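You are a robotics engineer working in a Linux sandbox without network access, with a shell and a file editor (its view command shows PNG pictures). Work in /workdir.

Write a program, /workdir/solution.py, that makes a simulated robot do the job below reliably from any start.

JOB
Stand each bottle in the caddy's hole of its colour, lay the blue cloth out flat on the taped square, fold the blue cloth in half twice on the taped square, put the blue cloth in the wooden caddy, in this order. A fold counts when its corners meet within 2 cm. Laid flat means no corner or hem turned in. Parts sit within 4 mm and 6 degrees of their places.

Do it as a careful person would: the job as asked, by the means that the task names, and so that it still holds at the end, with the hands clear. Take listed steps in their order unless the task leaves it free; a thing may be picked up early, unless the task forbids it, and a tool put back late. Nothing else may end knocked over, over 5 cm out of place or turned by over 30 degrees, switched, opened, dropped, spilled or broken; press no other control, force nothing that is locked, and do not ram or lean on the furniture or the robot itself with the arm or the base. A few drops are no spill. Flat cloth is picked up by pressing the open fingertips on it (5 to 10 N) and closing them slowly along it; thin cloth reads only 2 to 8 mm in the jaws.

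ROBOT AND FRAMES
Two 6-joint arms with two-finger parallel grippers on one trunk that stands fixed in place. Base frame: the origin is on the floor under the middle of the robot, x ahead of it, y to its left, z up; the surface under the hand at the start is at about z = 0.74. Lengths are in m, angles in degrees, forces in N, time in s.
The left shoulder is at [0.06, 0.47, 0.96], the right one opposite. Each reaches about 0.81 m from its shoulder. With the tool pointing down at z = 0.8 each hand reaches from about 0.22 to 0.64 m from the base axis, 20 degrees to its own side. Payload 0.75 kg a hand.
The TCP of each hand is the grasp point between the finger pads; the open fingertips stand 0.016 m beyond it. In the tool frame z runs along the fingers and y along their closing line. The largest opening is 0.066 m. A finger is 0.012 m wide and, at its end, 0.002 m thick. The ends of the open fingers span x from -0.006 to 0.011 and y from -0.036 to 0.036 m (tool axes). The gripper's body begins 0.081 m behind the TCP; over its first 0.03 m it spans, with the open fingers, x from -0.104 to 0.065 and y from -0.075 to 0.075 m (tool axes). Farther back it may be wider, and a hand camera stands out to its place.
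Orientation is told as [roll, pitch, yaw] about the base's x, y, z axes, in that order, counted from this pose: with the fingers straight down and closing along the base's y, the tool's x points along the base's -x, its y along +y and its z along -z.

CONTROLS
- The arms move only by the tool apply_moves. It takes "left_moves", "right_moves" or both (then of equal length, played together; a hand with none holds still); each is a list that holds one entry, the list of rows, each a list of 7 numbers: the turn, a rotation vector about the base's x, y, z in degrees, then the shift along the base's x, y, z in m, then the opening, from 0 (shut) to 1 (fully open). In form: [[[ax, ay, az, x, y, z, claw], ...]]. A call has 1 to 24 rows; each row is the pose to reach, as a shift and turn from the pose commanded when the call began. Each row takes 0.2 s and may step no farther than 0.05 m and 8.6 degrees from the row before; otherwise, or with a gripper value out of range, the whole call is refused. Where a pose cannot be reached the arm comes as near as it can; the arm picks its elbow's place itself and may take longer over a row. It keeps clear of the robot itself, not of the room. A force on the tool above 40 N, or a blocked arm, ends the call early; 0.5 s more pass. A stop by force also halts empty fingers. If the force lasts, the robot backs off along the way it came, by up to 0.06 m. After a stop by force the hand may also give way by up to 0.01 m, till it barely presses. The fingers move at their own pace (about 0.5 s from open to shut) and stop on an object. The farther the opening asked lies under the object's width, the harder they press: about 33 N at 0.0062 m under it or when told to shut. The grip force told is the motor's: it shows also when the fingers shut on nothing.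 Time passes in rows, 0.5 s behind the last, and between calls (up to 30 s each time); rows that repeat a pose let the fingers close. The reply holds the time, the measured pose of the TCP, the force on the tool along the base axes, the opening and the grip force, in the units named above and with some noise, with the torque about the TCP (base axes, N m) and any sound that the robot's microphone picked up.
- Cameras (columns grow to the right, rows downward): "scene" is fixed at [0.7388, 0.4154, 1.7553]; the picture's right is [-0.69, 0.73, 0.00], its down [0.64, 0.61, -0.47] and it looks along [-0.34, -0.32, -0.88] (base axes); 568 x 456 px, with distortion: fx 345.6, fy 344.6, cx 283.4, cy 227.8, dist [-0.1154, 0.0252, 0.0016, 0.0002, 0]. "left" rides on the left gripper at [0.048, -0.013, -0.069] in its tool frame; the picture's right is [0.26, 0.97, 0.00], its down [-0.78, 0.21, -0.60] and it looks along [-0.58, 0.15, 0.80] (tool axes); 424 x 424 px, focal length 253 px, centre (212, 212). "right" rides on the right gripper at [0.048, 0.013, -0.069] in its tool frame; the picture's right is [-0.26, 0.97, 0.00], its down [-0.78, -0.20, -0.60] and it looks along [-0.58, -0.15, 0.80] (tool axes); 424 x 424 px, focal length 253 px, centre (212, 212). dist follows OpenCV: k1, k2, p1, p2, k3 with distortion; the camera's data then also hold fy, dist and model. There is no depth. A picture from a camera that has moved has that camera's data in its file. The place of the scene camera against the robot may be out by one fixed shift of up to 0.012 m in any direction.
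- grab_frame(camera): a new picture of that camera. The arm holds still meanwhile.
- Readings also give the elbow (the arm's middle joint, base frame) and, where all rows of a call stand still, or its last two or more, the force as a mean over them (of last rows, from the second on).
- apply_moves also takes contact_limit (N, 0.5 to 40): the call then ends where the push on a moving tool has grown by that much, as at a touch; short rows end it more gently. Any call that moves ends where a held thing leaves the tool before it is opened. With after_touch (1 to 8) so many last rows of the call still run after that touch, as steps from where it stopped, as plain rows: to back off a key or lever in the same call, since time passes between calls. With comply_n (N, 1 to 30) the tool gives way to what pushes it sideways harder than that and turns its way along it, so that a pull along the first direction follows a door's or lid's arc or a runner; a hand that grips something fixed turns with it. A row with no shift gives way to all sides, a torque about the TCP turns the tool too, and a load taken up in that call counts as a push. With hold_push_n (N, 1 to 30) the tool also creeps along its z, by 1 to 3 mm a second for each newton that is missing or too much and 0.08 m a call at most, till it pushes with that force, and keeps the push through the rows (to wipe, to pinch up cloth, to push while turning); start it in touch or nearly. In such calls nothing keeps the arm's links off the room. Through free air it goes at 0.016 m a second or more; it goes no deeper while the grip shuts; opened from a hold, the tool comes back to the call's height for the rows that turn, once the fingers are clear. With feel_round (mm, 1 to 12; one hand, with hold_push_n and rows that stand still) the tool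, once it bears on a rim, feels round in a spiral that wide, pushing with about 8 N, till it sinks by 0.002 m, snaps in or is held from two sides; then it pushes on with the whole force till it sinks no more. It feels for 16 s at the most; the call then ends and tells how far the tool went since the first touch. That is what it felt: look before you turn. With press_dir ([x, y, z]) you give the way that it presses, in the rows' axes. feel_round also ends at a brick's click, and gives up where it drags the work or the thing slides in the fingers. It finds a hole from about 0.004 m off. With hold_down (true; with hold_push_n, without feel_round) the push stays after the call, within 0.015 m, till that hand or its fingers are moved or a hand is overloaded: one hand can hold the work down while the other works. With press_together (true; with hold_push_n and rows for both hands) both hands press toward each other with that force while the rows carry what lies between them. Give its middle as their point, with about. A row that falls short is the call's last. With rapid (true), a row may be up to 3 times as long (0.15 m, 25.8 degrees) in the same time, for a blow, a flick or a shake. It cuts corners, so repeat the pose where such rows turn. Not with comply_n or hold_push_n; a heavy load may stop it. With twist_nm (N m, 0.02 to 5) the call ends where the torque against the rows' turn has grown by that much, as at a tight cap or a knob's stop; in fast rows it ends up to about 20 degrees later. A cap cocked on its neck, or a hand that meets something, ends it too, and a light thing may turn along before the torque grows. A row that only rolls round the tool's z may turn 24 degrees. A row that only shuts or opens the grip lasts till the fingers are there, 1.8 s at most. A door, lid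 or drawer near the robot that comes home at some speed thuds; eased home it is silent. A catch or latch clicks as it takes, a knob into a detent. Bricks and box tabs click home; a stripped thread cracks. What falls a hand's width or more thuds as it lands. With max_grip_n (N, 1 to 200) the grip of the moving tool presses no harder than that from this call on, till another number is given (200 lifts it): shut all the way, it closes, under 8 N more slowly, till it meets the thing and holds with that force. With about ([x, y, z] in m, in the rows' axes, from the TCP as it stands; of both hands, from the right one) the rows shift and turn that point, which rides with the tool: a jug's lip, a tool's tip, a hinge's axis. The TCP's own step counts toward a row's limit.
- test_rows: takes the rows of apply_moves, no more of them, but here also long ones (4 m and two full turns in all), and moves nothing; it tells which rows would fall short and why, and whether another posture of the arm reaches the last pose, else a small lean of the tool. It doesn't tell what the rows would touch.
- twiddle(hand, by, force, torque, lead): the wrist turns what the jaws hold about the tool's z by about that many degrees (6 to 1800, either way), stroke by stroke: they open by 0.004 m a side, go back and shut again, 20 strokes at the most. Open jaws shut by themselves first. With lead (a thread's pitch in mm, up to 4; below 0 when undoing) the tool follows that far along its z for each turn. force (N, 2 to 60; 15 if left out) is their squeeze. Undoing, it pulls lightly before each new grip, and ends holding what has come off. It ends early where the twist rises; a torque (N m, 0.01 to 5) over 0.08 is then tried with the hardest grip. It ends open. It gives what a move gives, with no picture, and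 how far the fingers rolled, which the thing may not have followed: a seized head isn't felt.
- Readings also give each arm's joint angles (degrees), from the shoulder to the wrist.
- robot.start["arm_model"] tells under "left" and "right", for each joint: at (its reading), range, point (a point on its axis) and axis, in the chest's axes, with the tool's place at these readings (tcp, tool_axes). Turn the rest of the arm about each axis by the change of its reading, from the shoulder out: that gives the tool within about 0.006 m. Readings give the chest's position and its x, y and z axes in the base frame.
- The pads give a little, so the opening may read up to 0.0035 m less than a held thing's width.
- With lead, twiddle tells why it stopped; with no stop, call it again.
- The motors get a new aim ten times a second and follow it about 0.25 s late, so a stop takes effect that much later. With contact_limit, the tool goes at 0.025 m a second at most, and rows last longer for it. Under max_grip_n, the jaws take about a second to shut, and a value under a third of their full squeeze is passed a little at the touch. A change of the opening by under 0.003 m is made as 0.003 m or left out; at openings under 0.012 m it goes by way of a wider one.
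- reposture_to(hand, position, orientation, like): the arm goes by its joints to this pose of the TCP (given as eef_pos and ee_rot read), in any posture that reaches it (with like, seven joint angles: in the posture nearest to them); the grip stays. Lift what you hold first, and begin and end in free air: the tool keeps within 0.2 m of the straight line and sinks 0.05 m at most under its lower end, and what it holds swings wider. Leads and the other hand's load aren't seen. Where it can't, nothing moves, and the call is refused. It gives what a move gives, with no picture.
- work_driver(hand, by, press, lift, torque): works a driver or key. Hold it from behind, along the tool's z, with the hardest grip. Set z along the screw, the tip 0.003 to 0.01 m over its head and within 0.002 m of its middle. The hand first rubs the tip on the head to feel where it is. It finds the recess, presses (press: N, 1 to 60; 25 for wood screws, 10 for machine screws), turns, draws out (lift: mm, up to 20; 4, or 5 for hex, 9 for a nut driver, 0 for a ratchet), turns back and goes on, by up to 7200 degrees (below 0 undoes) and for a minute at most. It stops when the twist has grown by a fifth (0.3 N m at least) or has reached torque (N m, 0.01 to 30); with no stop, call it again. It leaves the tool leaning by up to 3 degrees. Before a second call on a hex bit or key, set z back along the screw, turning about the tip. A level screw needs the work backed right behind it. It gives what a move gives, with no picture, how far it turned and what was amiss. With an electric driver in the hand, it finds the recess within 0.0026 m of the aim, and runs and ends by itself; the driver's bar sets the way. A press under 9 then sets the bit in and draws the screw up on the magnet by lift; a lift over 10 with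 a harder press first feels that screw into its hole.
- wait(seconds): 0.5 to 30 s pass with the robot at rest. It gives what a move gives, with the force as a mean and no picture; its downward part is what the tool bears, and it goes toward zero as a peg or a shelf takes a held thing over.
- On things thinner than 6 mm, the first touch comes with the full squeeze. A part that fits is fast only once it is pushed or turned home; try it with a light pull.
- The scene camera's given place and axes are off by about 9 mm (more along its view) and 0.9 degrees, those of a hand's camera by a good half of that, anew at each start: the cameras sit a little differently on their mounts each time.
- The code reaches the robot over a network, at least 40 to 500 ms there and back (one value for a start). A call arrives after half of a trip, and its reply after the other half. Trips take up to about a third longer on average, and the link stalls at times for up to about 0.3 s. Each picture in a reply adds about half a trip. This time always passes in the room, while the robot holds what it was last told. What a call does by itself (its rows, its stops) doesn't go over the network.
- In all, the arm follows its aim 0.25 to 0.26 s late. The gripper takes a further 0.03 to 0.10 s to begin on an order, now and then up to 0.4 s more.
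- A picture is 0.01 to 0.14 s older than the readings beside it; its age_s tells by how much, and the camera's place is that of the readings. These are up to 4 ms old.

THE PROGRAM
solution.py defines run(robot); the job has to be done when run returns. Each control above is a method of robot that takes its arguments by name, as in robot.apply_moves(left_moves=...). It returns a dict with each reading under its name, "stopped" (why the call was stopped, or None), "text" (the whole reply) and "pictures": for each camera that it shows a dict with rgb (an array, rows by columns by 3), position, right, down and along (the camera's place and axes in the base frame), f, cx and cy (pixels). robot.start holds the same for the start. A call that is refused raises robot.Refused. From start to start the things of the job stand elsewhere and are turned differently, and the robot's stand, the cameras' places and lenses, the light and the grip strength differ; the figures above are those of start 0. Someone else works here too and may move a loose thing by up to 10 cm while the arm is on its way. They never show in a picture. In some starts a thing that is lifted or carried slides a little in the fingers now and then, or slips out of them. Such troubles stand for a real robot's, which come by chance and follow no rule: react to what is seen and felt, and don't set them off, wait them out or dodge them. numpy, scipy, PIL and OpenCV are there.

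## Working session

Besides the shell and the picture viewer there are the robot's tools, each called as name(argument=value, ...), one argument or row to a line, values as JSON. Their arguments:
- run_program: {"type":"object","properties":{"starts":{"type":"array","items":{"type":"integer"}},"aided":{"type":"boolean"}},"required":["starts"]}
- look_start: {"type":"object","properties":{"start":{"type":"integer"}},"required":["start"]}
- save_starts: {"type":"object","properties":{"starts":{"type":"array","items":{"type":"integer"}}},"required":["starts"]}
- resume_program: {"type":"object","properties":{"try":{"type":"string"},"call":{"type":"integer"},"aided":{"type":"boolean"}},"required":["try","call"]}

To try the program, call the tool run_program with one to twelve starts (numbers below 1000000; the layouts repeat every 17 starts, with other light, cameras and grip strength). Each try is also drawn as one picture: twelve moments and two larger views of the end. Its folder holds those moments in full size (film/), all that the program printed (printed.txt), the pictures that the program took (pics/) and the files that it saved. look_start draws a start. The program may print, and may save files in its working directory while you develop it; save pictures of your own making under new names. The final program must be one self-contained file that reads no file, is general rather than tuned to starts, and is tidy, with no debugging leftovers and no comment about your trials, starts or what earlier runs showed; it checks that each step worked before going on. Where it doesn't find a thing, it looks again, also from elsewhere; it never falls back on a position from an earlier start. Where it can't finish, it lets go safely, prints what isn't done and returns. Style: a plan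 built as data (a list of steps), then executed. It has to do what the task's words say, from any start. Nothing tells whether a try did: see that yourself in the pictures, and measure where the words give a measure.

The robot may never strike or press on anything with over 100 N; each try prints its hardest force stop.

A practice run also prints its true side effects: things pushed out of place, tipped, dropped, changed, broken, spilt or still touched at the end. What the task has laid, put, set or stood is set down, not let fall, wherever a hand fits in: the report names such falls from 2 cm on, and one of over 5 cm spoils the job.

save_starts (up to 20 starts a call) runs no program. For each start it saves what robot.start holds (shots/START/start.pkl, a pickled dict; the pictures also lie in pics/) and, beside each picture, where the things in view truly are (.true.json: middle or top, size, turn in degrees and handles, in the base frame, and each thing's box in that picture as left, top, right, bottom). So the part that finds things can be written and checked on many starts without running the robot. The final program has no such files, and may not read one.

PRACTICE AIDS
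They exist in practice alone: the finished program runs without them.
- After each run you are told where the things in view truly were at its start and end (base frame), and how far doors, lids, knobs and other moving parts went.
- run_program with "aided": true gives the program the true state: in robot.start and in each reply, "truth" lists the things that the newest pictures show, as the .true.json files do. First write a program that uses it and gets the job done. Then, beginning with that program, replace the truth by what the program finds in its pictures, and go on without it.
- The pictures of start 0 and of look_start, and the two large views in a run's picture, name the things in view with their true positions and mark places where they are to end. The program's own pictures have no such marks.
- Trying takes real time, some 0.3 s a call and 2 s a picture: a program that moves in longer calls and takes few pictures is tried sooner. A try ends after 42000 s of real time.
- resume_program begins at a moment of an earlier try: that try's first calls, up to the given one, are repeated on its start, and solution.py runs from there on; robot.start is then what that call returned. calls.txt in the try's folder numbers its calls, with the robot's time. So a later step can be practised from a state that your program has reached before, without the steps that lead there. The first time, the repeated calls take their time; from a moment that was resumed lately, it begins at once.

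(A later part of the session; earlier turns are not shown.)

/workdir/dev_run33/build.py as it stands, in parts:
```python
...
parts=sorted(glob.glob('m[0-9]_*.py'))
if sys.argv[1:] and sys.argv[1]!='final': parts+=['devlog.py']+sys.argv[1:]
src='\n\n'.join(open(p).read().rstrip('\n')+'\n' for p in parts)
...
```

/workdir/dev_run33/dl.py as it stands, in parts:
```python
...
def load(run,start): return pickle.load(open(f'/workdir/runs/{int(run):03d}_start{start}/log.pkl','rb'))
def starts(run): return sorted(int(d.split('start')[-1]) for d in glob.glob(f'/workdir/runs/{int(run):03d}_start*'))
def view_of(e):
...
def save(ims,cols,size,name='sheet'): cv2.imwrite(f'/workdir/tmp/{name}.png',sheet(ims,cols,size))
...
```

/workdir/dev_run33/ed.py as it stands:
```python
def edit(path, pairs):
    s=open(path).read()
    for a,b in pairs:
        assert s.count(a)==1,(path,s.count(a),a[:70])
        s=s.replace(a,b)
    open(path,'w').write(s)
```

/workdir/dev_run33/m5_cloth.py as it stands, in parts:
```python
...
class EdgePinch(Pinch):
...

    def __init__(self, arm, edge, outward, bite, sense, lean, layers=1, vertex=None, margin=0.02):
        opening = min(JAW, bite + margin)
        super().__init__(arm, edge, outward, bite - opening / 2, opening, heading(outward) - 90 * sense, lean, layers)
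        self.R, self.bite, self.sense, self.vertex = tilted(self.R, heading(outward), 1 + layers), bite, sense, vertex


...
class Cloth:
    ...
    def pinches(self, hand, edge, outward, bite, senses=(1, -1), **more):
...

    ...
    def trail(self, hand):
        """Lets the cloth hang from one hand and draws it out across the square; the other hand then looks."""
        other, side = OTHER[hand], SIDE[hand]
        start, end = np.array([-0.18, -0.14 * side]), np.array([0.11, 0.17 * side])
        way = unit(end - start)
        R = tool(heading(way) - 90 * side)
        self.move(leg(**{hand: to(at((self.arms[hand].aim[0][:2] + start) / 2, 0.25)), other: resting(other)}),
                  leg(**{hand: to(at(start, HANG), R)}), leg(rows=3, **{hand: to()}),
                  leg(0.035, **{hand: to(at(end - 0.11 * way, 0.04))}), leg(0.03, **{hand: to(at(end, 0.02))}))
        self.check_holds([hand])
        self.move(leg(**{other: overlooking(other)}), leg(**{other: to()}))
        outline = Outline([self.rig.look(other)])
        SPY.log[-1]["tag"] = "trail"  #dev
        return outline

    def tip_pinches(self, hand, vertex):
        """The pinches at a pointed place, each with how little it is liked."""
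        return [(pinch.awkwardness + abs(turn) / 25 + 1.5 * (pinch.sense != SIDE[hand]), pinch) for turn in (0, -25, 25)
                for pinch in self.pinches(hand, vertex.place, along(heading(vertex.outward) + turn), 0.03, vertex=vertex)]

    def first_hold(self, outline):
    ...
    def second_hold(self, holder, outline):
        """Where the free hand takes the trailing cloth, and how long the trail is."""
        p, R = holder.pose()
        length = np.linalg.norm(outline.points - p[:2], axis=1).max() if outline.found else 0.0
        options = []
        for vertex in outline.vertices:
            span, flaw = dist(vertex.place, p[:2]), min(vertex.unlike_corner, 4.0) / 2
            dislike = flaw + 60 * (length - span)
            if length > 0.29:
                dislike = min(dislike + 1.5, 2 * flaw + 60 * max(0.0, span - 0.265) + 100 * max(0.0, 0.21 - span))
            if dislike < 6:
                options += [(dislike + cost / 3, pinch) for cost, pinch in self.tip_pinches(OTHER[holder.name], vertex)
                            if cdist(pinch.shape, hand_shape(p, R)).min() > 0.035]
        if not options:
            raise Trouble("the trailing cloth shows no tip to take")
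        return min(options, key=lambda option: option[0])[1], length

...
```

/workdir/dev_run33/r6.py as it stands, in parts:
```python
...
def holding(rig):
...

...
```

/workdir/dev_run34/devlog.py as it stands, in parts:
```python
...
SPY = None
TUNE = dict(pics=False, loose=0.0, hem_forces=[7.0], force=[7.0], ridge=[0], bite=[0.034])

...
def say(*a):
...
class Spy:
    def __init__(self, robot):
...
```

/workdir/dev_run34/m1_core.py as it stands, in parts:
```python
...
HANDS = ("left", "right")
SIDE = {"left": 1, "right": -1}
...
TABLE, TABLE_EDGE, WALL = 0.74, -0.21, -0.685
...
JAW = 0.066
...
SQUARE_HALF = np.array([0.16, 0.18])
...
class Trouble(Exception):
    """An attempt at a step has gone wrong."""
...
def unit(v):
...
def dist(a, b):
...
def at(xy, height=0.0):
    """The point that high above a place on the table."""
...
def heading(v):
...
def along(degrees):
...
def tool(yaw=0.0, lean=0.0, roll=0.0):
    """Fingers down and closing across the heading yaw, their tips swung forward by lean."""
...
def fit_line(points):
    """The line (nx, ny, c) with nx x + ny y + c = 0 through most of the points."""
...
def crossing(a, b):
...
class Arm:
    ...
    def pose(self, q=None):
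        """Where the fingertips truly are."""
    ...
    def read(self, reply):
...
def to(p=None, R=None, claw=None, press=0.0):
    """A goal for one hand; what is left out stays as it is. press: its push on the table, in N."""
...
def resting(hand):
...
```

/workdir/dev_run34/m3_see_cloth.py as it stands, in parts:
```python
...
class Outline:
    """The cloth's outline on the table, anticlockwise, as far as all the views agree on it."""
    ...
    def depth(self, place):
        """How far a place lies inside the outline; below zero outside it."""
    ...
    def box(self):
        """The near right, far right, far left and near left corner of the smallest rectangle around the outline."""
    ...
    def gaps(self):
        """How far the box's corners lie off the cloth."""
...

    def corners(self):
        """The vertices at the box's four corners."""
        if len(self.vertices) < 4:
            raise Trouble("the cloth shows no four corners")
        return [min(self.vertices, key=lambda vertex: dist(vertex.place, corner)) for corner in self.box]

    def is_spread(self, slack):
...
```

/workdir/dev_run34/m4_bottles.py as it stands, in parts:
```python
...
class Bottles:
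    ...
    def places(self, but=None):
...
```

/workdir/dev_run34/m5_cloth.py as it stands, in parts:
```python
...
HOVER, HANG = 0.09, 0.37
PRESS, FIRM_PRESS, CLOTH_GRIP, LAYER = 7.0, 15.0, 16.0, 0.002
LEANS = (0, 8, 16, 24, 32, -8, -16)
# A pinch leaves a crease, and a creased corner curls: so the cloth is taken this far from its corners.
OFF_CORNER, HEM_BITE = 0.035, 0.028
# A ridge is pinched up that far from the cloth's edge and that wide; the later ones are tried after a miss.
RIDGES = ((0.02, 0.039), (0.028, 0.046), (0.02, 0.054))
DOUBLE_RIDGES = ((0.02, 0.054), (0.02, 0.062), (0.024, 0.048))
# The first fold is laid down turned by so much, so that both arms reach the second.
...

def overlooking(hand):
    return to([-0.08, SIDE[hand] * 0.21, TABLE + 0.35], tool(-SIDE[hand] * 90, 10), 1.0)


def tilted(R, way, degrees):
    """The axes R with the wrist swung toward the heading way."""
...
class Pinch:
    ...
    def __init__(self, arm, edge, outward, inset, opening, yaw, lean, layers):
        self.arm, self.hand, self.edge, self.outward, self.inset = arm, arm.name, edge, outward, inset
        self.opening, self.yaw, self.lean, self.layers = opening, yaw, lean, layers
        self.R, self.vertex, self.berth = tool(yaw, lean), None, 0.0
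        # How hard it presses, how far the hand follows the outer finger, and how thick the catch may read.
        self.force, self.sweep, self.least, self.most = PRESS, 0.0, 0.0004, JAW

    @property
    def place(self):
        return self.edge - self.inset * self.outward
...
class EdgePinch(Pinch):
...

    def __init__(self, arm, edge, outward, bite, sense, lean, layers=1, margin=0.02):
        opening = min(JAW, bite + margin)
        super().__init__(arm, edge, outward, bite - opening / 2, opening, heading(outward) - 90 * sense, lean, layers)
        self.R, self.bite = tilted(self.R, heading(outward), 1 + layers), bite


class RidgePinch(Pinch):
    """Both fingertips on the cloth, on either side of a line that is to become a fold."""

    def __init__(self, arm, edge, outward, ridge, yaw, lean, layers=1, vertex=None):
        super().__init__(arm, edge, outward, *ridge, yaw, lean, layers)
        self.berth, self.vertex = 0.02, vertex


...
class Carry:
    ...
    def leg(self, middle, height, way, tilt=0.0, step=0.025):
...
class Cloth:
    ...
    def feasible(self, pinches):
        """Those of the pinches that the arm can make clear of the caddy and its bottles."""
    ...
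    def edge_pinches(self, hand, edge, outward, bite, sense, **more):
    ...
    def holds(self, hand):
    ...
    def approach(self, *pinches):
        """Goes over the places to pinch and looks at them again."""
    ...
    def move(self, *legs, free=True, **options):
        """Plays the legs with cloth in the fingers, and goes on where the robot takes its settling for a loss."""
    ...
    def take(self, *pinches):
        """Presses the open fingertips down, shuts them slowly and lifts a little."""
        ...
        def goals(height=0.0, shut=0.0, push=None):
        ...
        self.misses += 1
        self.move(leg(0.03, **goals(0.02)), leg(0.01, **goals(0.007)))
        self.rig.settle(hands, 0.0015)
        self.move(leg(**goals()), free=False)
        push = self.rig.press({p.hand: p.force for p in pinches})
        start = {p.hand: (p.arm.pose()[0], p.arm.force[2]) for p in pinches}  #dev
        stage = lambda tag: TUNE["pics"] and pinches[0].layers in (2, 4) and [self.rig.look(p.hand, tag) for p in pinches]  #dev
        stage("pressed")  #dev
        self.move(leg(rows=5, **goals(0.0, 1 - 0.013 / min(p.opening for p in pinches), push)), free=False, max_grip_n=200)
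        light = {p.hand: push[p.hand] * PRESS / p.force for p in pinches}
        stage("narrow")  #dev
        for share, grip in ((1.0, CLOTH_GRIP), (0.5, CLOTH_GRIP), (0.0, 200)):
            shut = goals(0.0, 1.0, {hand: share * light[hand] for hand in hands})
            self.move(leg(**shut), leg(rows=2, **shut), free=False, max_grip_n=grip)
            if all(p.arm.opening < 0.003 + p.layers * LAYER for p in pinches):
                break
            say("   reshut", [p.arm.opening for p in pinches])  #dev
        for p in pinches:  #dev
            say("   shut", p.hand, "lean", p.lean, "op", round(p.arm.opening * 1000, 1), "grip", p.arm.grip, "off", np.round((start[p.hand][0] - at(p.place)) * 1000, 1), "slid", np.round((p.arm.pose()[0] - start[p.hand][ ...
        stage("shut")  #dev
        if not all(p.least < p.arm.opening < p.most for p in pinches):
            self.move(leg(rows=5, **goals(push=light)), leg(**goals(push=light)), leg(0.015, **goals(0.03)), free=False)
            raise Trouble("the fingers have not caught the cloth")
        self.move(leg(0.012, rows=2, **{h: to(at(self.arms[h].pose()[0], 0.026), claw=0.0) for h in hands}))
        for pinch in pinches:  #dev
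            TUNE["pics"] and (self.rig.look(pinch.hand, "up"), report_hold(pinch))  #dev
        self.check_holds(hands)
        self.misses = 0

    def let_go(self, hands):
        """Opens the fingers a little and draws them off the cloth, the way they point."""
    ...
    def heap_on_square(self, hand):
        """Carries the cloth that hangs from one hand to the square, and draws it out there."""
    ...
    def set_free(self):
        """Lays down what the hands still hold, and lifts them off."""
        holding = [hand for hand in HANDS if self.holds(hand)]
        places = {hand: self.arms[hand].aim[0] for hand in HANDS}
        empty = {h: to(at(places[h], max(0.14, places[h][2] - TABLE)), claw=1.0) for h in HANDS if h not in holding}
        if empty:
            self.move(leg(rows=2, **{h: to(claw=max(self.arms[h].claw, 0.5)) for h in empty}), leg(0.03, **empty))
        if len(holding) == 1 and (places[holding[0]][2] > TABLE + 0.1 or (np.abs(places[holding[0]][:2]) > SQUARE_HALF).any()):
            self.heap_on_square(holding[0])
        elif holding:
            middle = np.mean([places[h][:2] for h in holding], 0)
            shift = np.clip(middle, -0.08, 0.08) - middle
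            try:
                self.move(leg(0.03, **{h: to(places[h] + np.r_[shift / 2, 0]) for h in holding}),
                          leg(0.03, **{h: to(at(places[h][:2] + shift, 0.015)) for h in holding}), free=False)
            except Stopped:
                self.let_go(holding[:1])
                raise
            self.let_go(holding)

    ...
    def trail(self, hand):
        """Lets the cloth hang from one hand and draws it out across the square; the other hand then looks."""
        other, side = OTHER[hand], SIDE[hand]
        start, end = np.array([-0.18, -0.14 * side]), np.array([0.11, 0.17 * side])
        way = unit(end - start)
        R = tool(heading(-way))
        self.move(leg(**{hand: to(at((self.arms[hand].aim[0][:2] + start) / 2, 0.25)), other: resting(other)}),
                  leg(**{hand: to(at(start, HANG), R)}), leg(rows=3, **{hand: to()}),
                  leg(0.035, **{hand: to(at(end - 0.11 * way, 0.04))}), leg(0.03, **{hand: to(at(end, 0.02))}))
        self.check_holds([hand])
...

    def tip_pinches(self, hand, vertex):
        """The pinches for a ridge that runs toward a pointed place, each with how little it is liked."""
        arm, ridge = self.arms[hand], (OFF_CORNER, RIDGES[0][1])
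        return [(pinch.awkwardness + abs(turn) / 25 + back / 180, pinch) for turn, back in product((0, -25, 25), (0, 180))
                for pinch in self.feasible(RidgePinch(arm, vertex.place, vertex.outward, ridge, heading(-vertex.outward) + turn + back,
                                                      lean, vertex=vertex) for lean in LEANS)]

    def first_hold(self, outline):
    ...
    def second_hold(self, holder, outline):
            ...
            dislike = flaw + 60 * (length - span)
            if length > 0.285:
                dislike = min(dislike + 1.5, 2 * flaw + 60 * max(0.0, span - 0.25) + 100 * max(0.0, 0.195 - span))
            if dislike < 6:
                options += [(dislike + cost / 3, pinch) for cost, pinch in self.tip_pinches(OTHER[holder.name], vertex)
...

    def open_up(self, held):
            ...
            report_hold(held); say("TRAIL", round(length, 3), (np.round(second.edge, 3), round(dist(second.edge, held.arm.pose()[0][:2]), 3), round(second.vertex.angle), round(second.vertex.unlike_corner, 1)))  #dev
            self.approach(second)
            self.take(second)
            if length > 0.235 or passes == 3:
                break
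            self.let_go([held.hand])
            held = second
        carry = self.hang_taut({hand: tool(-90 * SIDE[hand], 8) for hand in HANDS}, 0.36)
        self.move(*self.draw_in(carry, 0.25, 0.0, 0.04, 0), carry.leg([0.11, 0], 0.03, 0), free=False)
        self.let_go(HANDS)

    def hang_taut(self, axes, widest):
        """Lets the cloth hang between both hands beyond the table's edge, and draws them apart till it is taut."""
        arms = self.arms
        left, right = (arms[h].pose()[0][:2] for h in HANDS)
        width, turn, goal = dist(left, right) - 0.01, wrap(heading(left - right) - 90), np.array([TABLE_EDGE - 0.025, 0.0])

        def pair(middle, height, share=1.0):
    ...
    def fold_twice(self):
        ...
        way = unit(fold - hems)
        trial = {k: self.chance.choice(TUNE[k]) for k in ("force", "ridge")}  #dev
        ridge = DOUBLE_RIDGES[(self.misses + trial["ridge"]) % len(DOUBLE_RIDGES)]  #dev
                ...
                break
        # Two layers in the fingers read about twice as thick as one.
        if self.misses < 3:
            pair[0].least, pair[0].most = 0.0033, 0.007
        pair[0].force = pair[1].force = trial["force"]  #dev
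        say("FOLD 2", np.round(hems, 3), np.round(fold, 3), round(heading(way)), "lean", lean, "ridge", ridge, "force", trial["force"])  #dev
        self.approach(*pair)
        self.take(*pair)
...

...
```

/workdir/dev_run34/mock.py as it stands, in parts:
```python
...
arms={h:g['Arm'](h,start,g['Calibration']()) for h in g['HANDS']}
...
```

```bash
cd /workdir/dev; cat > /tmp/ed1.py <<'EOF'
from ed import edit
edit('m5_cloth.py', [
# revert T2
('''    def __init__(self, arm, edge, outward, bite, sense, lean, layers=1, margin=0.02):
        opening = min(JAW, bite + margin)
        super().__init__(arm, edge, outward, bite - opening / 2, opening, heading(outward) - 90 * sense, lean, layers)
        self.R, self.bite = tilted(self.R, heading(outward), 1 + layers), bite
''','''    def __init__(self, arm, edge, outward, bite, sense, lean, layers=1, vertex=None, margin=0.02):
        opening = min(JAW, bite + margin)
        super().__init__(arm, edge, outward, bite - opening / 2, opening, heading(outward) - 90 * sense, lean, layers)
        self.R, self.bite, self.vertex = tilted(self.R, heading(outward), 1 + layers), bite, vertex
'''),
('''    def __init__(self, arm, edge, outward, ridge, yaw, lean, layers=1, vertex=None):
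        super().__init__(arm, edge, outward, *ridge, yaw, lean, layers)
        self.berth, self.vertex = 0.02, vertex
''','''    def __init__(self, arm, edge, outward, ridge, yaw, lean, layers=1):
        super().__init__(arm, edge, outward, *ridge, yaw, lean, layers)
        self.berth = 0.02
        if layers > 1:
            # Fingers that shut while they press would drag the upper layer over the lower one.
            self.narrow, self.rise, self.most = 0.024, 0.005, 0.007
'''),
('''        # How hard it presses, how far the hand follows the outer finger, and how thick the catch may read.
        self.force, self.sweep, self.least, self.most = PRESS, 0.0, 0.0004, JAW
''','''        # How hard it presses, how far the hand follows the outer finger, and how thick the catch may read.
        self.force, self.sweep, self.most = PRESS, 0.0, JAW
        # The opening down to which it presses so, and how far the fingertips rise before they shut.
        self.narrow, self.rise = 0.013, 0.0
'''),
('''        R = tool(heading(-way))
''','''        R = tool(heading(way) - 90 * side)
'''),
('''        """The pinches for a ridge that runs toward a pointed place, each with how little it is liked."""
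        arm, ridge = self.arms[hand], (OFF_CORNER, RIDGES[0][1])
        return [(pinch.awkwardness + abs(turn) / 25 + back / 180, pinch) for turn, back in product((0, -25, 25), (0, 180))
                for pinch in self.feasible(RidgePinch(arm, vertex.place, vertex.outward, ridge, heading(-vertex.outward) + turn + back,
                                                      lean, vertex=vertex) for lean in LEANS)]
''','''        """The pinches at a pointed place, each with how little it is liked."""
        return [(pinch.awkwardness + abs(turn) / 25 + 1.5 * (sense != SIDE[hand]), pinch) for turn, sense in product((0, -25, 25), (1, -1))
                for pinch in self.edge_pinches(hand, vertex.place, along(heading(vertex.outward) + turn), TIP_BITE, sense, vertex=vertex)]
'''),
('OFF_CORNER, HEM_BITE = 0.035, 0.028','OFF_CORNER, HEM_BITE, TIP_BITE = 0.035, 0.028, 0.03'),
('DOUBLE_RIDGES = ((0.02, 0.054), (0.02, 0.062), (0.024, 0.048))','DOUBLE_RIDGES = ((0.02, 0.062), (0.02, 0.066), (0.02, 0.058))'),
('''            if length > 0.285:
                dislike = min(dislike + 1.5, 2 * flaw + 60 * max(0.0, span - 0.25) + 100 * max(0.0, 0.195 - span))
''','''            if length > 0.29:
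                dislike = min(dislike + 1.5, 2 * flaw + 60 * max(0.0, span - 0.265) + 100 * max(0.0, 0.21 - span))
'''),
('''            self.approach(second)
            self.take(second)
            if length > 0.235 or passes == 3:
                break
            self.let_go([held.hand])
            held = second
        carry = self.hang_taut({hand: tool(-90 * SIDE[hand], 8) for hand in HANDS}, 0.36)
''','''            self.approach(second)
            try:
                self.take(second)
            except Miss:
                say("   second hold missed")  #dev
                if self.misses > 1 or passes == 3:
                    raise
                self.move(leg(0.03, **{second.hand: to(at(second.place, HOVER))}))
                continue
            if length > 0.24 or passes == 3:
                break
            self.let_go([held.hand])
            held = second
        carry = self.hang_taut(dict.fromkeys(HANDS, tool(0)), 0.36)
'''),
# take
('''        self.move(leg(rows=5, **goals(0.0, 1 - 0.013 / min(p.opening for p in pinches), push)), free=False, max_grip_n=200)
        light = {p.hand: push[p.hand] * PRESS / p.force for p in pinches}
        stage("narrow")  #dev
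        for share, grip in ((1.0, CLOTH_GRIP), (0.5, CLOTH_GRIP), (0.0, 200)):
            shut = goals(0.0, 1.0, {hand: share * light[hand] for hand in hands})
            self.move(leg(**shut), leg(rows=2, **shut), free=False, max_grip_n=grip)
            if all(p.arm.opening < 0.003 + p.layers * LAYER for p in pinches):
                break
            say("   reshut", [p.arm.opening for p in pinches])  #dev
''','''        narrow, rise = 1 - pinches[0].narrow / pinches[0].opening, pinches[0].rise
        self.move(leg(rows=5, **goals(0.0, narrow, push)), free=False, max_grip_n=200)
        light = {p.hand: push[p.hand] * PRESS / p.force for p in pinches}
        stage("narrow")  #dev
        for _ in range(3 if rise else 0):
            self.move(leg(rows=2, **goals(rise, narrow)))
            say("   risen", [np.round((p.arm.pose()[0] - at(p.place)) * 1000, 1).tolist() for p in pinches], [p.arm.force[2] for p in pinches])  #dev
            if all(p.arm.pose()[0][2] > p.arm.aim[0][2] - rise / 3 for p in pinches):
                break
        rise and stage("risen")  #dev
        for share in (0.0, 0.0) if rise else (1.0, 0.5, 0.0):
            shut = goals(rise, 1.0, {hand: share * light[hand] for hand in hands})
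            self.move(leg(**shut), leg(rows=2, **shut), free=False, max_grip_n=CLOTH_GRIP)
            if all(p.arm.opening < 0.003 + p.layers * LAYER for p in pinches):
                break
            say("   reshut", [p.arm.opening for p in pinches])  #dev
'''),
('''        if not all(p.least < p.arm.opening < p.most for p in pinches):
            self.move(leg(rows=5, **goals(push=light)), leg(**goals(push=light)), leg(0.015, **goals(0.03)), free=False)
            raise Trouble("the fingers have not caught the cloth")
''','''        if not all(self.holds(p.hand) and p.arm.opening < p.most for p in pinches):
            self.move(leg(rows=2, **goals(rise, narrow)), leg(rows=3, **goals(0.0, narrow, light)), leg(rows=5, **goals(push=light)),
                      leg(**goals(push=light)), leg(0.015, **goals(0.03)), free=False)
            raise Miss("the fingers have not caught the cloth")
'''),
('''def overlooking(hand):''','''class Miss(Trouble):
    """A pinch has not caught the cloth as it should."""


def overlooking(hand):'''),
('''        # Two layers in the fingers read about twice as thick as one.
        if self.misses < 3:
            pair[0].least, pair[0].most = 0.0033, 0.007
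''',''),
('''        pair[0].force = pair[1].force = trial["force"]  #dev
''','''        pair[0].force = pair[1].force = trial["force"]  #dev
        pair[0].narrow = trial["narrow"]  #dev
'''),
('for k in ("force", "ridge")}','for k in ("force", "ridge", "narrow")}'),
('"ridge", ridge, "force", trial["force"])','"ridge", ridge, "force", trial["force"], "narrow", trial["narrow"])'),
# set_free
('''        if len(holding) == 1 and (places[holding[0]][2] > TABLE + 0.1 or (np.abs(places[holding[0]][:2]) > SQUARE_HALF).any()):
            self.heap_on_square(holding[0])
        elif holding:
            middle = np.mean([places[h][:2] for h in holding], 0)
            shift = np.clip(middle, -0.08, 0.08) - middle
''','''        if len(holding) == 1:
            self.move(leg(**{h: to(at(places[h], max(0.25, places[h][2] - TABLE))) for h in empty}), leg(**{h: resting(h) for h in empty}))
        if len(holding) == 1 and (places[holding[0]][2] > TABLE + 0.1 or (np.abs(places[holding[0]][:2]) > SQUARE_HALF).any()):
            self.heap_on_square(holding[0])
        elif holding:
            middle = np.mean([places[h][:2] for h in holding], 0)
            shift = (np.clip(middle, -0.08, 0.08) - middle) * (len(holding) - 1)
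'''),
])
edit('devlog.py',[('ridge=[0], bite=[0.034])','ridge=[0], bite=[0.034], narrow=[0.024])')])
EOF
PYTHONPATH=. python3 /tmp/ed1.py; cat mock.py; cat build.py
```

```text
"""dry run of solution.py on a kinematic stand-in with drawn pictures: catches exceptions, refused rows and unreachable poses"""
import sys,pickle,os,inspect
import numpy as np, cv2
os.chdir('/workdir/tmp')
g={}; exec(compile(open('/workdir/solution.py').read(),'solution.py','exec'),g)
from scipy.spatial.transform import Rotation as Ro
start=pickle.load(open('/workdir/runs/006_start0/calls.pkl','rb'))['start']
arms={h:g['Arm'](h,start,g['Calibration']()) for h in g['HANDS']}
O=np.array([0.432,0]); at=g['at']; CIRC=g['COMPASS']
COL=dict(white=(200,200,200),violet=(90,40,130),teal=(20,140,140),black=(30,30,30))
s=0.1345
SHAPES=dict(heap=[(.12,.25),(.22,.24),(.25,.36),(.13,.38)],mid=[(-.06,-.05),(.05,-.07),(.09,.06),(-.03,.08)],kite=[(.11,.17),(-.1,.0),(-.125,-.08),(-.04,-.1)],
  fold=[(.1,.156),(-.125,.016),(.015,-.21),(.1,-.156)],skew=[(-.15,-.12),(.11,-.16),(.15,.1),(-.11,.14)],flat=[(-s-.01,-s),(s-.01,-s),(s-.01,s),(-s-.01,s)],half=[(-s-.01,-s),(-.01,-s),(-.01,s),(-s-.01,s)],quarter=[(-s-.01,-s),(-.01,-s),(-.01,0),(-s-.01,0)],
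  curl=[(-s-.01,-s+.025),(-s+.015,-s),(s-.01,-s),(s-.01,s),(-s-.01,s)],tray=[(-.02,-.415),(.11,-.415),(.11,-.285),(-.02,-.285)])
def rect(c,t,w,l): return [tuple(np.array(c)+a*w/2*g['along'](-t)+b*l/2*g['along'](90-t)) for a,b in ((-1,-1),(1,-1),(1,1),(-1,1))]
SHAPES.update(halfP=rect((-.015,.02),60,.13,.27),halfQ=rect((-.055,-.022),22,.13,.27),quarter=rect((-.05,0),0,.138,.13))
class Mock:
    class Refused(Exception): pass
    def __init__(s):
        s.start=start; s.t=0; s.cmd={h:a.told for h,a in arms.items()}; s.claw={h:1 for h in arms}; s.k=0; s.turned=False; s.held=None; s.shape='heap'; s.low=dict.fromkeys(arms,0); s.f=dict.fromkeys(arms,0)
        s.b={x['name'].split()[0]:np.r_[np.array(x['centre'][:2])-O,0] for x in start['truth'] if 'bottle' in x['name']}
    def tips(s,h): p,R=arms[h].forward(arms[h].q)[:2]; return p+R@g['TIP']-[*O,0.74]
    def reply(s,text=''):
        r=dict(t=round(s.t,1),stopped=None,text=text)
        for h,a in arms.items():
            p,R=a.forward(a.q)[:2]
            r.update({h+'_eef_pos':p,h+'_ee_rot':Ro.from_matrix(R@g['POINTING_DOWN']).as_euler('xyz',degrees=True),h+'_joint angles':np.insert(a.q,2,0),h+'_opening':max(0.033 if s.held and h=='right' else 0.0035,s.claw[h]*0.066),h+'_force':[0,0,s.f[h]],h+'_torque':[0,0,0],h+'_grip_force':10*(s.claw[h]<0.3)})
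        return r
    def apply_moves(s,**k):
        text=''; stack=[f.function for f in inspect.stack(0)]
        for h,a in arms.items():
            if h+'_moves' not in k: continue
            rows=np.array(k[h+'_moves'][0]); assert len(rows)<=24; p0,R0=s.cmd[h]; p1,R1=p0,R0; n=len(rows)
            for row in rows:
                p,R=p0+row[3:6],g['exp_rot'](np.radians(row[:3]))@R0
                f=3 if k.get('rapid') else 1
                assert g['dist'](p,p1)<=0.05*f and g['turn_between'](R,R1)<=8.6*f; p1,R1=p,R
                last=a.q; q,m=a.inverse(p,R,a.q+g['SAG']+g['FRICTION']*np.sign(0)); q=q-g['SAG']; FR=np.array([.2,1.0,.55,.15,.3,.25]); a.q=np.clip(a.q,q-FR,q+FR)
                if m>0.003: text=f'{h} out of reach {p} {q.round()}'
                if np.abs(a.q-last).max()>30*f: text=f'{h} jump {last.round()} {q.round()}'
                z=s.tips(h)[2]; s.f[h]=0
                if z<0:
                    pp,RR=a.forward(a.q)[:2]; a.q=a.inverse(pp-[0,0,z],RR,a.q)[0]; s.f[h]=3-400*z
                if h=='right':
                    t=s.tips(h)
                    if s.held and row[6]>0.6: s.b[s.held][2]=0.005; s.held=None
                    if s.held: s.b[s.held]=t-[0,0,0.046]
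                    elif row[6]<0.3: s.held=next((c for c,b in s.b.items() if np.hypot(*(b-t)[:2])<0.01 and t[2]<0.07),None)
            s.cmd[h]=p,R; s.claw[h]=row[6]
        if 'trail' in stack: s.shape='kite'
        if ('release' in stack or 'let_go' in stack) and 'stand_next' not in stack:
            for fn,shape in (('fetch','mid'),('open_up','fold'),('spread','curl' if s.shape=='fold' or s.shape=='curl' and not s.turned else 'flat'),('fold_once','halfQ'),('fold_twice','quarter'),('stow','tray')):
                if fn in stack: s.shape=shape
        if 'approach' in stack: s.turned=s.shape in ('curl','flat')
        s.t+=0.2*n+0.7; return s.reply(text)
    def wait(s,seconds): s.t+=seconds; return s.reply()
    def grab_frame(s,camera):
        s.k+=1; s.t+=0.4; pic=dict(start['pictures'][camera])
        if camera!='scene':
            a=arms[camera]; p,R=a.forward(a.q)[:2]; Rc=R@a.mount[1]
            pic.update(position=p+R@a.mount[0],right=Rc[:,0],down=Rc[:,1],along=Rc[:,2])
        v=g['View'](pic); H,W=v.rgb.shape[:2]; P=v.hit(np.stack(np.meshgrid(np.arange(W*1.),np.arange(H*1.)),-1))
        im=np.full((H,W,3),120,np.uint8); x,y=np.abs(P[...,0]-0.432),np.abs(P[...,1])
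        im[(x<.17)&(y<.19)&((x>.15)|(y>.17))]=(220,215,170)
        def fill(pts,col):
            pts=np.array(pts,float).reshape(-1,3)+[*O,0]
            if ((pts-v.p)@v.R[:,2]).min()>0.01: cv2.fillConvexPoly(im,cv2.convexHull((np.clip(v.project(pts),-3000,3000)*16).astype(np.int32)),col,cv2.LINE_AA,4)
        Q=v.hit(np.stack(np.meshgrid(np.arange(W*1.),np.arange(H*1.)),-1),0.032); im[(np.abs(Q[...,0]-0.447)<.118)&(np.abs(Q[...,1]+.35)<.118)]=(200,160,100)
        for k,c in enumerate(('black','teal','violet','white')): fill(at([-0.0675,-0.35+(k-1.5)*0.0557]+0.0235*CIRC,0.032),COL[c]); fill(at([-0.0675,-0.35+(k-1.5)*0.0557]+0.019*CIRC,0.032),(70,60,50))
        m=np.zeros((H,W),np.uint8); sh=np.array(SHAPES[s.shape])+O; ins=np.ones((H,W),bool)
        for a_,b_ in zip(sh,np.roll(sh,-1,0)): ins&=((b_-a_)[0]*(P[...,1]-a_[1])-(b_-a_)[1]*(P[...,0]-a_[0]))>0
        im[ins]=(45,80,125)
        for c,b in sorted(s.b.items(),key=lambda e:-np.linalg.norm(e[1][:2]+O-v.p[:2])):
            fill([at(b[:2]+0.017*CIRC,z) for z in (b[2] if not (0.002<b[2]<0.032 and abs(b[0]+0.0675)<0.004) else 0.032,b[2]+0.066)],COL[c]); fill([at(b[:2]+0.0105*CIRC,b[2]+z) for z in (0.077,0.089)],(245,245,245)); fill([at(b[:2]+r*CIRC,b[2]+z) for r,z in ((0.004,0.09),(0.002,0.108))],(205,205,205))
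        pic['rgb']=im
        sh=np.array(SHAPES[s.shape])+O
        if s.shape=='halfQ': sh=sh[[0,0,3,3]][[0,1,2,3]]
        truth=[x if x['name']!='blue cloth' else dict(x,own_corners=at(sh).tolist()) for x in start['truth']]
        return dict(pictures={camera:pic},truth=truth,text='')
g['run'](Mock())
import sys,glob,os,shutil
os.chdir('/workdir/dev')
parts=sorted(glob.glob('m[0-9]_*.py'))
if sys.argv[1:] and sys.argv[1]!='final': parts+=['devlog.py']+sys.argv[1:]
src='\n\n'.join(open(p).read().rstrip('\n')+'\n' for p in parts)
if sys.argv[1:]==['final']: src=''.join(l for l in src.splitlines(True) if not l.rstrip().endswith('#dev'))
compile(src,'solution.py','exec')
open('../solution.py','w').write(src); print(parts,len(src.split('\n')),'lines')
```

```bash
cd /workdir/dev; cat dl.py | head -50; cat t52.py | head -40
```

```text
"""offline helpers: load logged views, make sheets"""
import pickle,sys,glob,os
os.chdir('/workdir/dev')
for _p in sorted(glob.glob('m[0-9]_*.py')): exec(compile(open(_p).read(),_p,'exec'))
from sheet import sheet
def say(*a):
    if VERBOSE: print(*a)
VERBOSE=bool(os.environ.get('V'))
np.set_printoptions(suppress=True,linewidth=200,precision=4)
def load(run,start): return pickle.load(open(f'/workdir/runs/{int(run):03d}_start{start}/log.pkl','rb'))
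def starts(run): return sorted(int(d.split('start')[-1]) for d in glob.glob(f'/workdir/runs/{int(run):03d}_start*'))
def view_of(e):
    v=View.__new__(View); v.__dict__.update(e['view']); v.rgb=cv2.imdecode(e['jpg'],1)
    v.log=np.log(cv2.GaussianBlur(v.rgb.astype(np.float32),(0,0),0.7)+4)
    v.clear=np.unpackbits(e['clear'])[:v.rgb.shape[0]*v.rgb.shape[1]].reshape(v.rgb.shape[:2]).astype(np.float32); return v
def corners(e):
    c=e['truth'].get('blue cloth'); return None if c is None else np.array(c['own_corners'])-e['origin']
def plan_image(v,half=0.26,cell=0.0013,centre=(0,0),h=0.003):
    g=np.arange(half,-half,-cell); P=at(np.stack(np.meshgrid(g+centre[0],g+centre[1],indexing='ij'),-1),h)
    return v.sample(v.rgb,P), (lambda p:(int((half+centre[1]-p[1])/cell),int((half+centre[0]-p[0])/cell)))
def draw(e,mode='raw',label='',marks=True):
    v=view_of(e); c=corners(e)
    if mode=='plan':
        im,px=plan_image(v); pts=[] if c is None else [px(v.hit(v.project(p),0.003)) for p in c]
    else:
        im=v.rgb; pts=[] if c is None else [tuple(int(x) for x in np.clip(v.project(p),-999,999)) for p in c]
    im=np.ascontiguousarray(im[...,::-1])
    if marks:
        for i,p in enumerate(pts): cv2.circle(im,p,3,[(0,0,255),(0,255,0),(0,255,255),(255,0,255)][i],1)
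    if mode=='raw' and e['cam']!='scene': im=np.ascontiguousarray(im[::-1,::-1]) if False else im
    if mode=='zoom' and c is not None:
        m=np.mean(pts,0).astype(int); r=90 if e['cam']=='scene' else 150
        im=cv2.resize(cv2.getRectSubPix(im,(2*r,2*r),(float(m[0]),float(m[1]))),(400,400),interpolation=cv2.INTER_CUBIC)
    cv2.putText(im,f"{label} {e['n']} {e['tag']}",(4,22),0,0.7,(0,0,255),2); return im
def draw_outline(es,label='',half=0.26,cell=0.0013,centre=(0,0),o=None):
    vs=[view_of(e) for e in es]; o=o or Outline(vs); im,px=plan_image(vs[0],half,cell,centre); im=np.ascontiguousarray(im[...,::-1])
    if len(vs)>1:
        im2=plan_image(vs[1],half,cell,centre)[0][...,::-1]; g=np.arange(half,-half,-cell); P=at(np.stack(np.meshgrid(g+centre[0],g+centre[1],indexing='ij'),-1))
        bad=vs[0].sample(vs[0].clear,P)<0.99; im[bad]=im2[bad]
    if o.found:
        for p,t in zip(o.points[::2],o.true_edge[::2]): cv2.circle(im,px(p),0,(255,255,255) if t else (0,0,255))
        for v in o.vertices:
            cv2.line(im,px(v.place),px(v.place+0.015*v.outward),(0,255,255),1); cv2.putText(im,f"{v.angle:.0f}/{v.unlike_corner:.1f}",px(v.place+0.03*v.outward+[0,0.03]),0,0.42,(0,255,255),1)
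    c=corners(es[0])
    if c is not None:
        for i,p in enumerate(c): cv2.circle(im,px(p),3,[(0,0,255),(0,255,0),(0,160,255),(255,0,255)][i],1)
    cv2.putText(im,f"{label} {es[0]['n']} {es[0]['tag']}",(4,18),0,0.6,(0,0,255),2); return im
def save(ims,cols,size,name='sheet'): cv2.imwrite(f'/workdir/tmp/{name}.png',sheet(ims,cols,size))
if __name__=='__main__':
    # dl.py RUN starts|all tag[:mode],tag[:mode] cols size
from dl import *
import glob
for f in sorted(glob.glob(f'/workdir/runs/{int(sys.argv[1]):03d}_start*')):
    s=f.split('start')[-1]; L=load(sys.argv[1],s)
    for a,b in zip(L,L[1:]):
        if a['tag']=='surveyl':
            c=b['truth'].get('blue cloth')
            if not c or c['lies_open']<0.85: continue
            o=Outline([view_of(a),view_of(b)])
            C=np.array(c['own_corners'])-b['origin']-[0,0,TABLE]
            k=[np.argmin(np.linalg.norm(C[:,:2]-q,axis=1)) for q in o.box]
            print(s,b['n'],c['lies_open'],np.round(o.sides*1000).astype(int),'fill %.3f'%(o.area/o.sides.prod()),'area %.3f'%(o.area/CLOTH.prod()),'ext',np.round(np.r_[o.points.min(0),o.points.max(0)]*1000).astype(int),'gaps',np.round(o.gaps*1000).astype(int),'true',np.round(np.linalg.norm(C[k,:2]-o.box,axis=1)*1000).astype(int),'z',np.round(C[k,2]*1000).astype(int))
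```

```bash
cd /workdir/dev; cat > /tmp/ed2.py <<'EOF'
from ed import edit
edit('m3_see_cloth.py', [
('''    def corners(self):
        """The vertices at the box's four corners."""
        if len(self.vertices) < 4:
            raise Trouble("the cloth shows no four corners")
        return [min(self.vertices, key=lambda vertex: dist(vertex.place, corner)) for corner in self.box]
''','''    def apex(self, index):
        """Where the cloth's corner at that corner of the box would be if it lay flat, and the way it points."""
        offsets, lines = self.points - self.box[index], []
        ways = unit(self.box[[index - 1, index - 3]] - self.box[index])
        for way in ways:
            run, aside = offsets @ way, np.abs(offsets @ along(heading(way) + 90))
            hem = self.points[(run > 0.04) & (run < 0.12) & (aside < 0.035)]
            if len(hem) < 10:
                return self.box[index], -unit(ways.sum(0))
            lines.append(fit_line(hem))
        return crossing(*lines), -unit(ways.sum(0))
'''),
])
EOF
PYTHONPATH=. python3 /tmp/ed2.py; cat > t77.py <<'EOF'
from dl import *
rows=[]
for run in sys.argv[1:]:
  for s in starts(run):
    L=load(run,s)
    for a,b in zip(L,L[1:]):
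        if a['tag']=='surveyl':
            c=b['truth'].get('blue cloth')
            if not c or c['lies_open']<0.95: continue
            o=Outline([view_of(a),view_of(b)])
            C=np.array(c['own_corners'])-b['origin']-[0,0,TABLE]
            for k in range(4):
                i=np.argmin(np.linalg.norm(C[:,:2]-o.box[k],axis=1)); ap,out=o.apex(k); e=ap-C[i,:2]
                rows.append((k,i,C[i,2]*1000,o.gaps[k]*1000,-o.depth(ap)*1000,e@out*1000,e@along(heading(out)+90)*1000,(o.box[k]-C[i,:2])@out*1000))
R=np.array(rows); np.save('/workdir/tmp/apex.npy',R)
for name,m in (('flat c0c2',(R[:,2]<3.5)&(R[:,1]%2==0)),('low c1c3',(R[:,2]<3.5)&(R[:,1]%2==1)),('mid',(R[:,2]>=3.5)&(R[:,2]<10)),('high',R[:,2]>=10)):
    print(name,m.sum()); 
    for j,n in ((3,'boxgap'),(4,'apexgap'),(5,'apex-true along'),(6,'apex-true across'),(7,'box-true along')): print('   ',n,np.round(np.percentile(R[m,j],[5,25,50,75,95]),1))
EOF
python3 t77.py 33 34
```

```text
flat c0c2 94
    boxgap [ 3.1  4.6  6.   7.  10.6]
    apexgap [0.8 2.5 3.9 5.3 7.1]
    apex-true along [-4.4 -2.2 -0.3  1.   2.9]
    apex-true across [-4.  -1.8 -0.4  0.8  2.5]
    box-true along [-1.3 -0.   1.4  2.9  5.2]
low c1c3 74
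    boxgap [ 5.4  8.2 10.9 16.2 22.7]
    apexgap [ 2.1  4.2  6.  11.9 15.6]
    apex-true along [-3.  -0.   2.   9.3 21. ]
    apex-true across [-8.  -3.2 -1.2  1.   4.6]
    box-true along [ 0.3  4.1  6.6 12.2 27.8]
mid 60
    boxgap [ 3.8  4.4  5.4  7.5 15. ]
    apexgap [-0.1  3.   4.   5.8  8.3]
    apex-true along [-2.5 -0.3  0.9  3.5  6.3]
    apex-true across [-5.9 -1.6  0.2  1.9  5.1]
    box-true along [ 0.3  1.5  2.7  4.6 12.6]
high 76
    boxgap [ 6.   9.7 15.7 18.6 23.6]
    apexgap [ 3.4  7.4 11.1 14.8 21.3]
    apex-true along [-0.1  5.6 11.3 18.  28.1]
    apex-true across [-6.5 -1.7  0.4  2.5  7.3]
    box-true along [ 2.9  7.7 15.6 23.  29.7]
```

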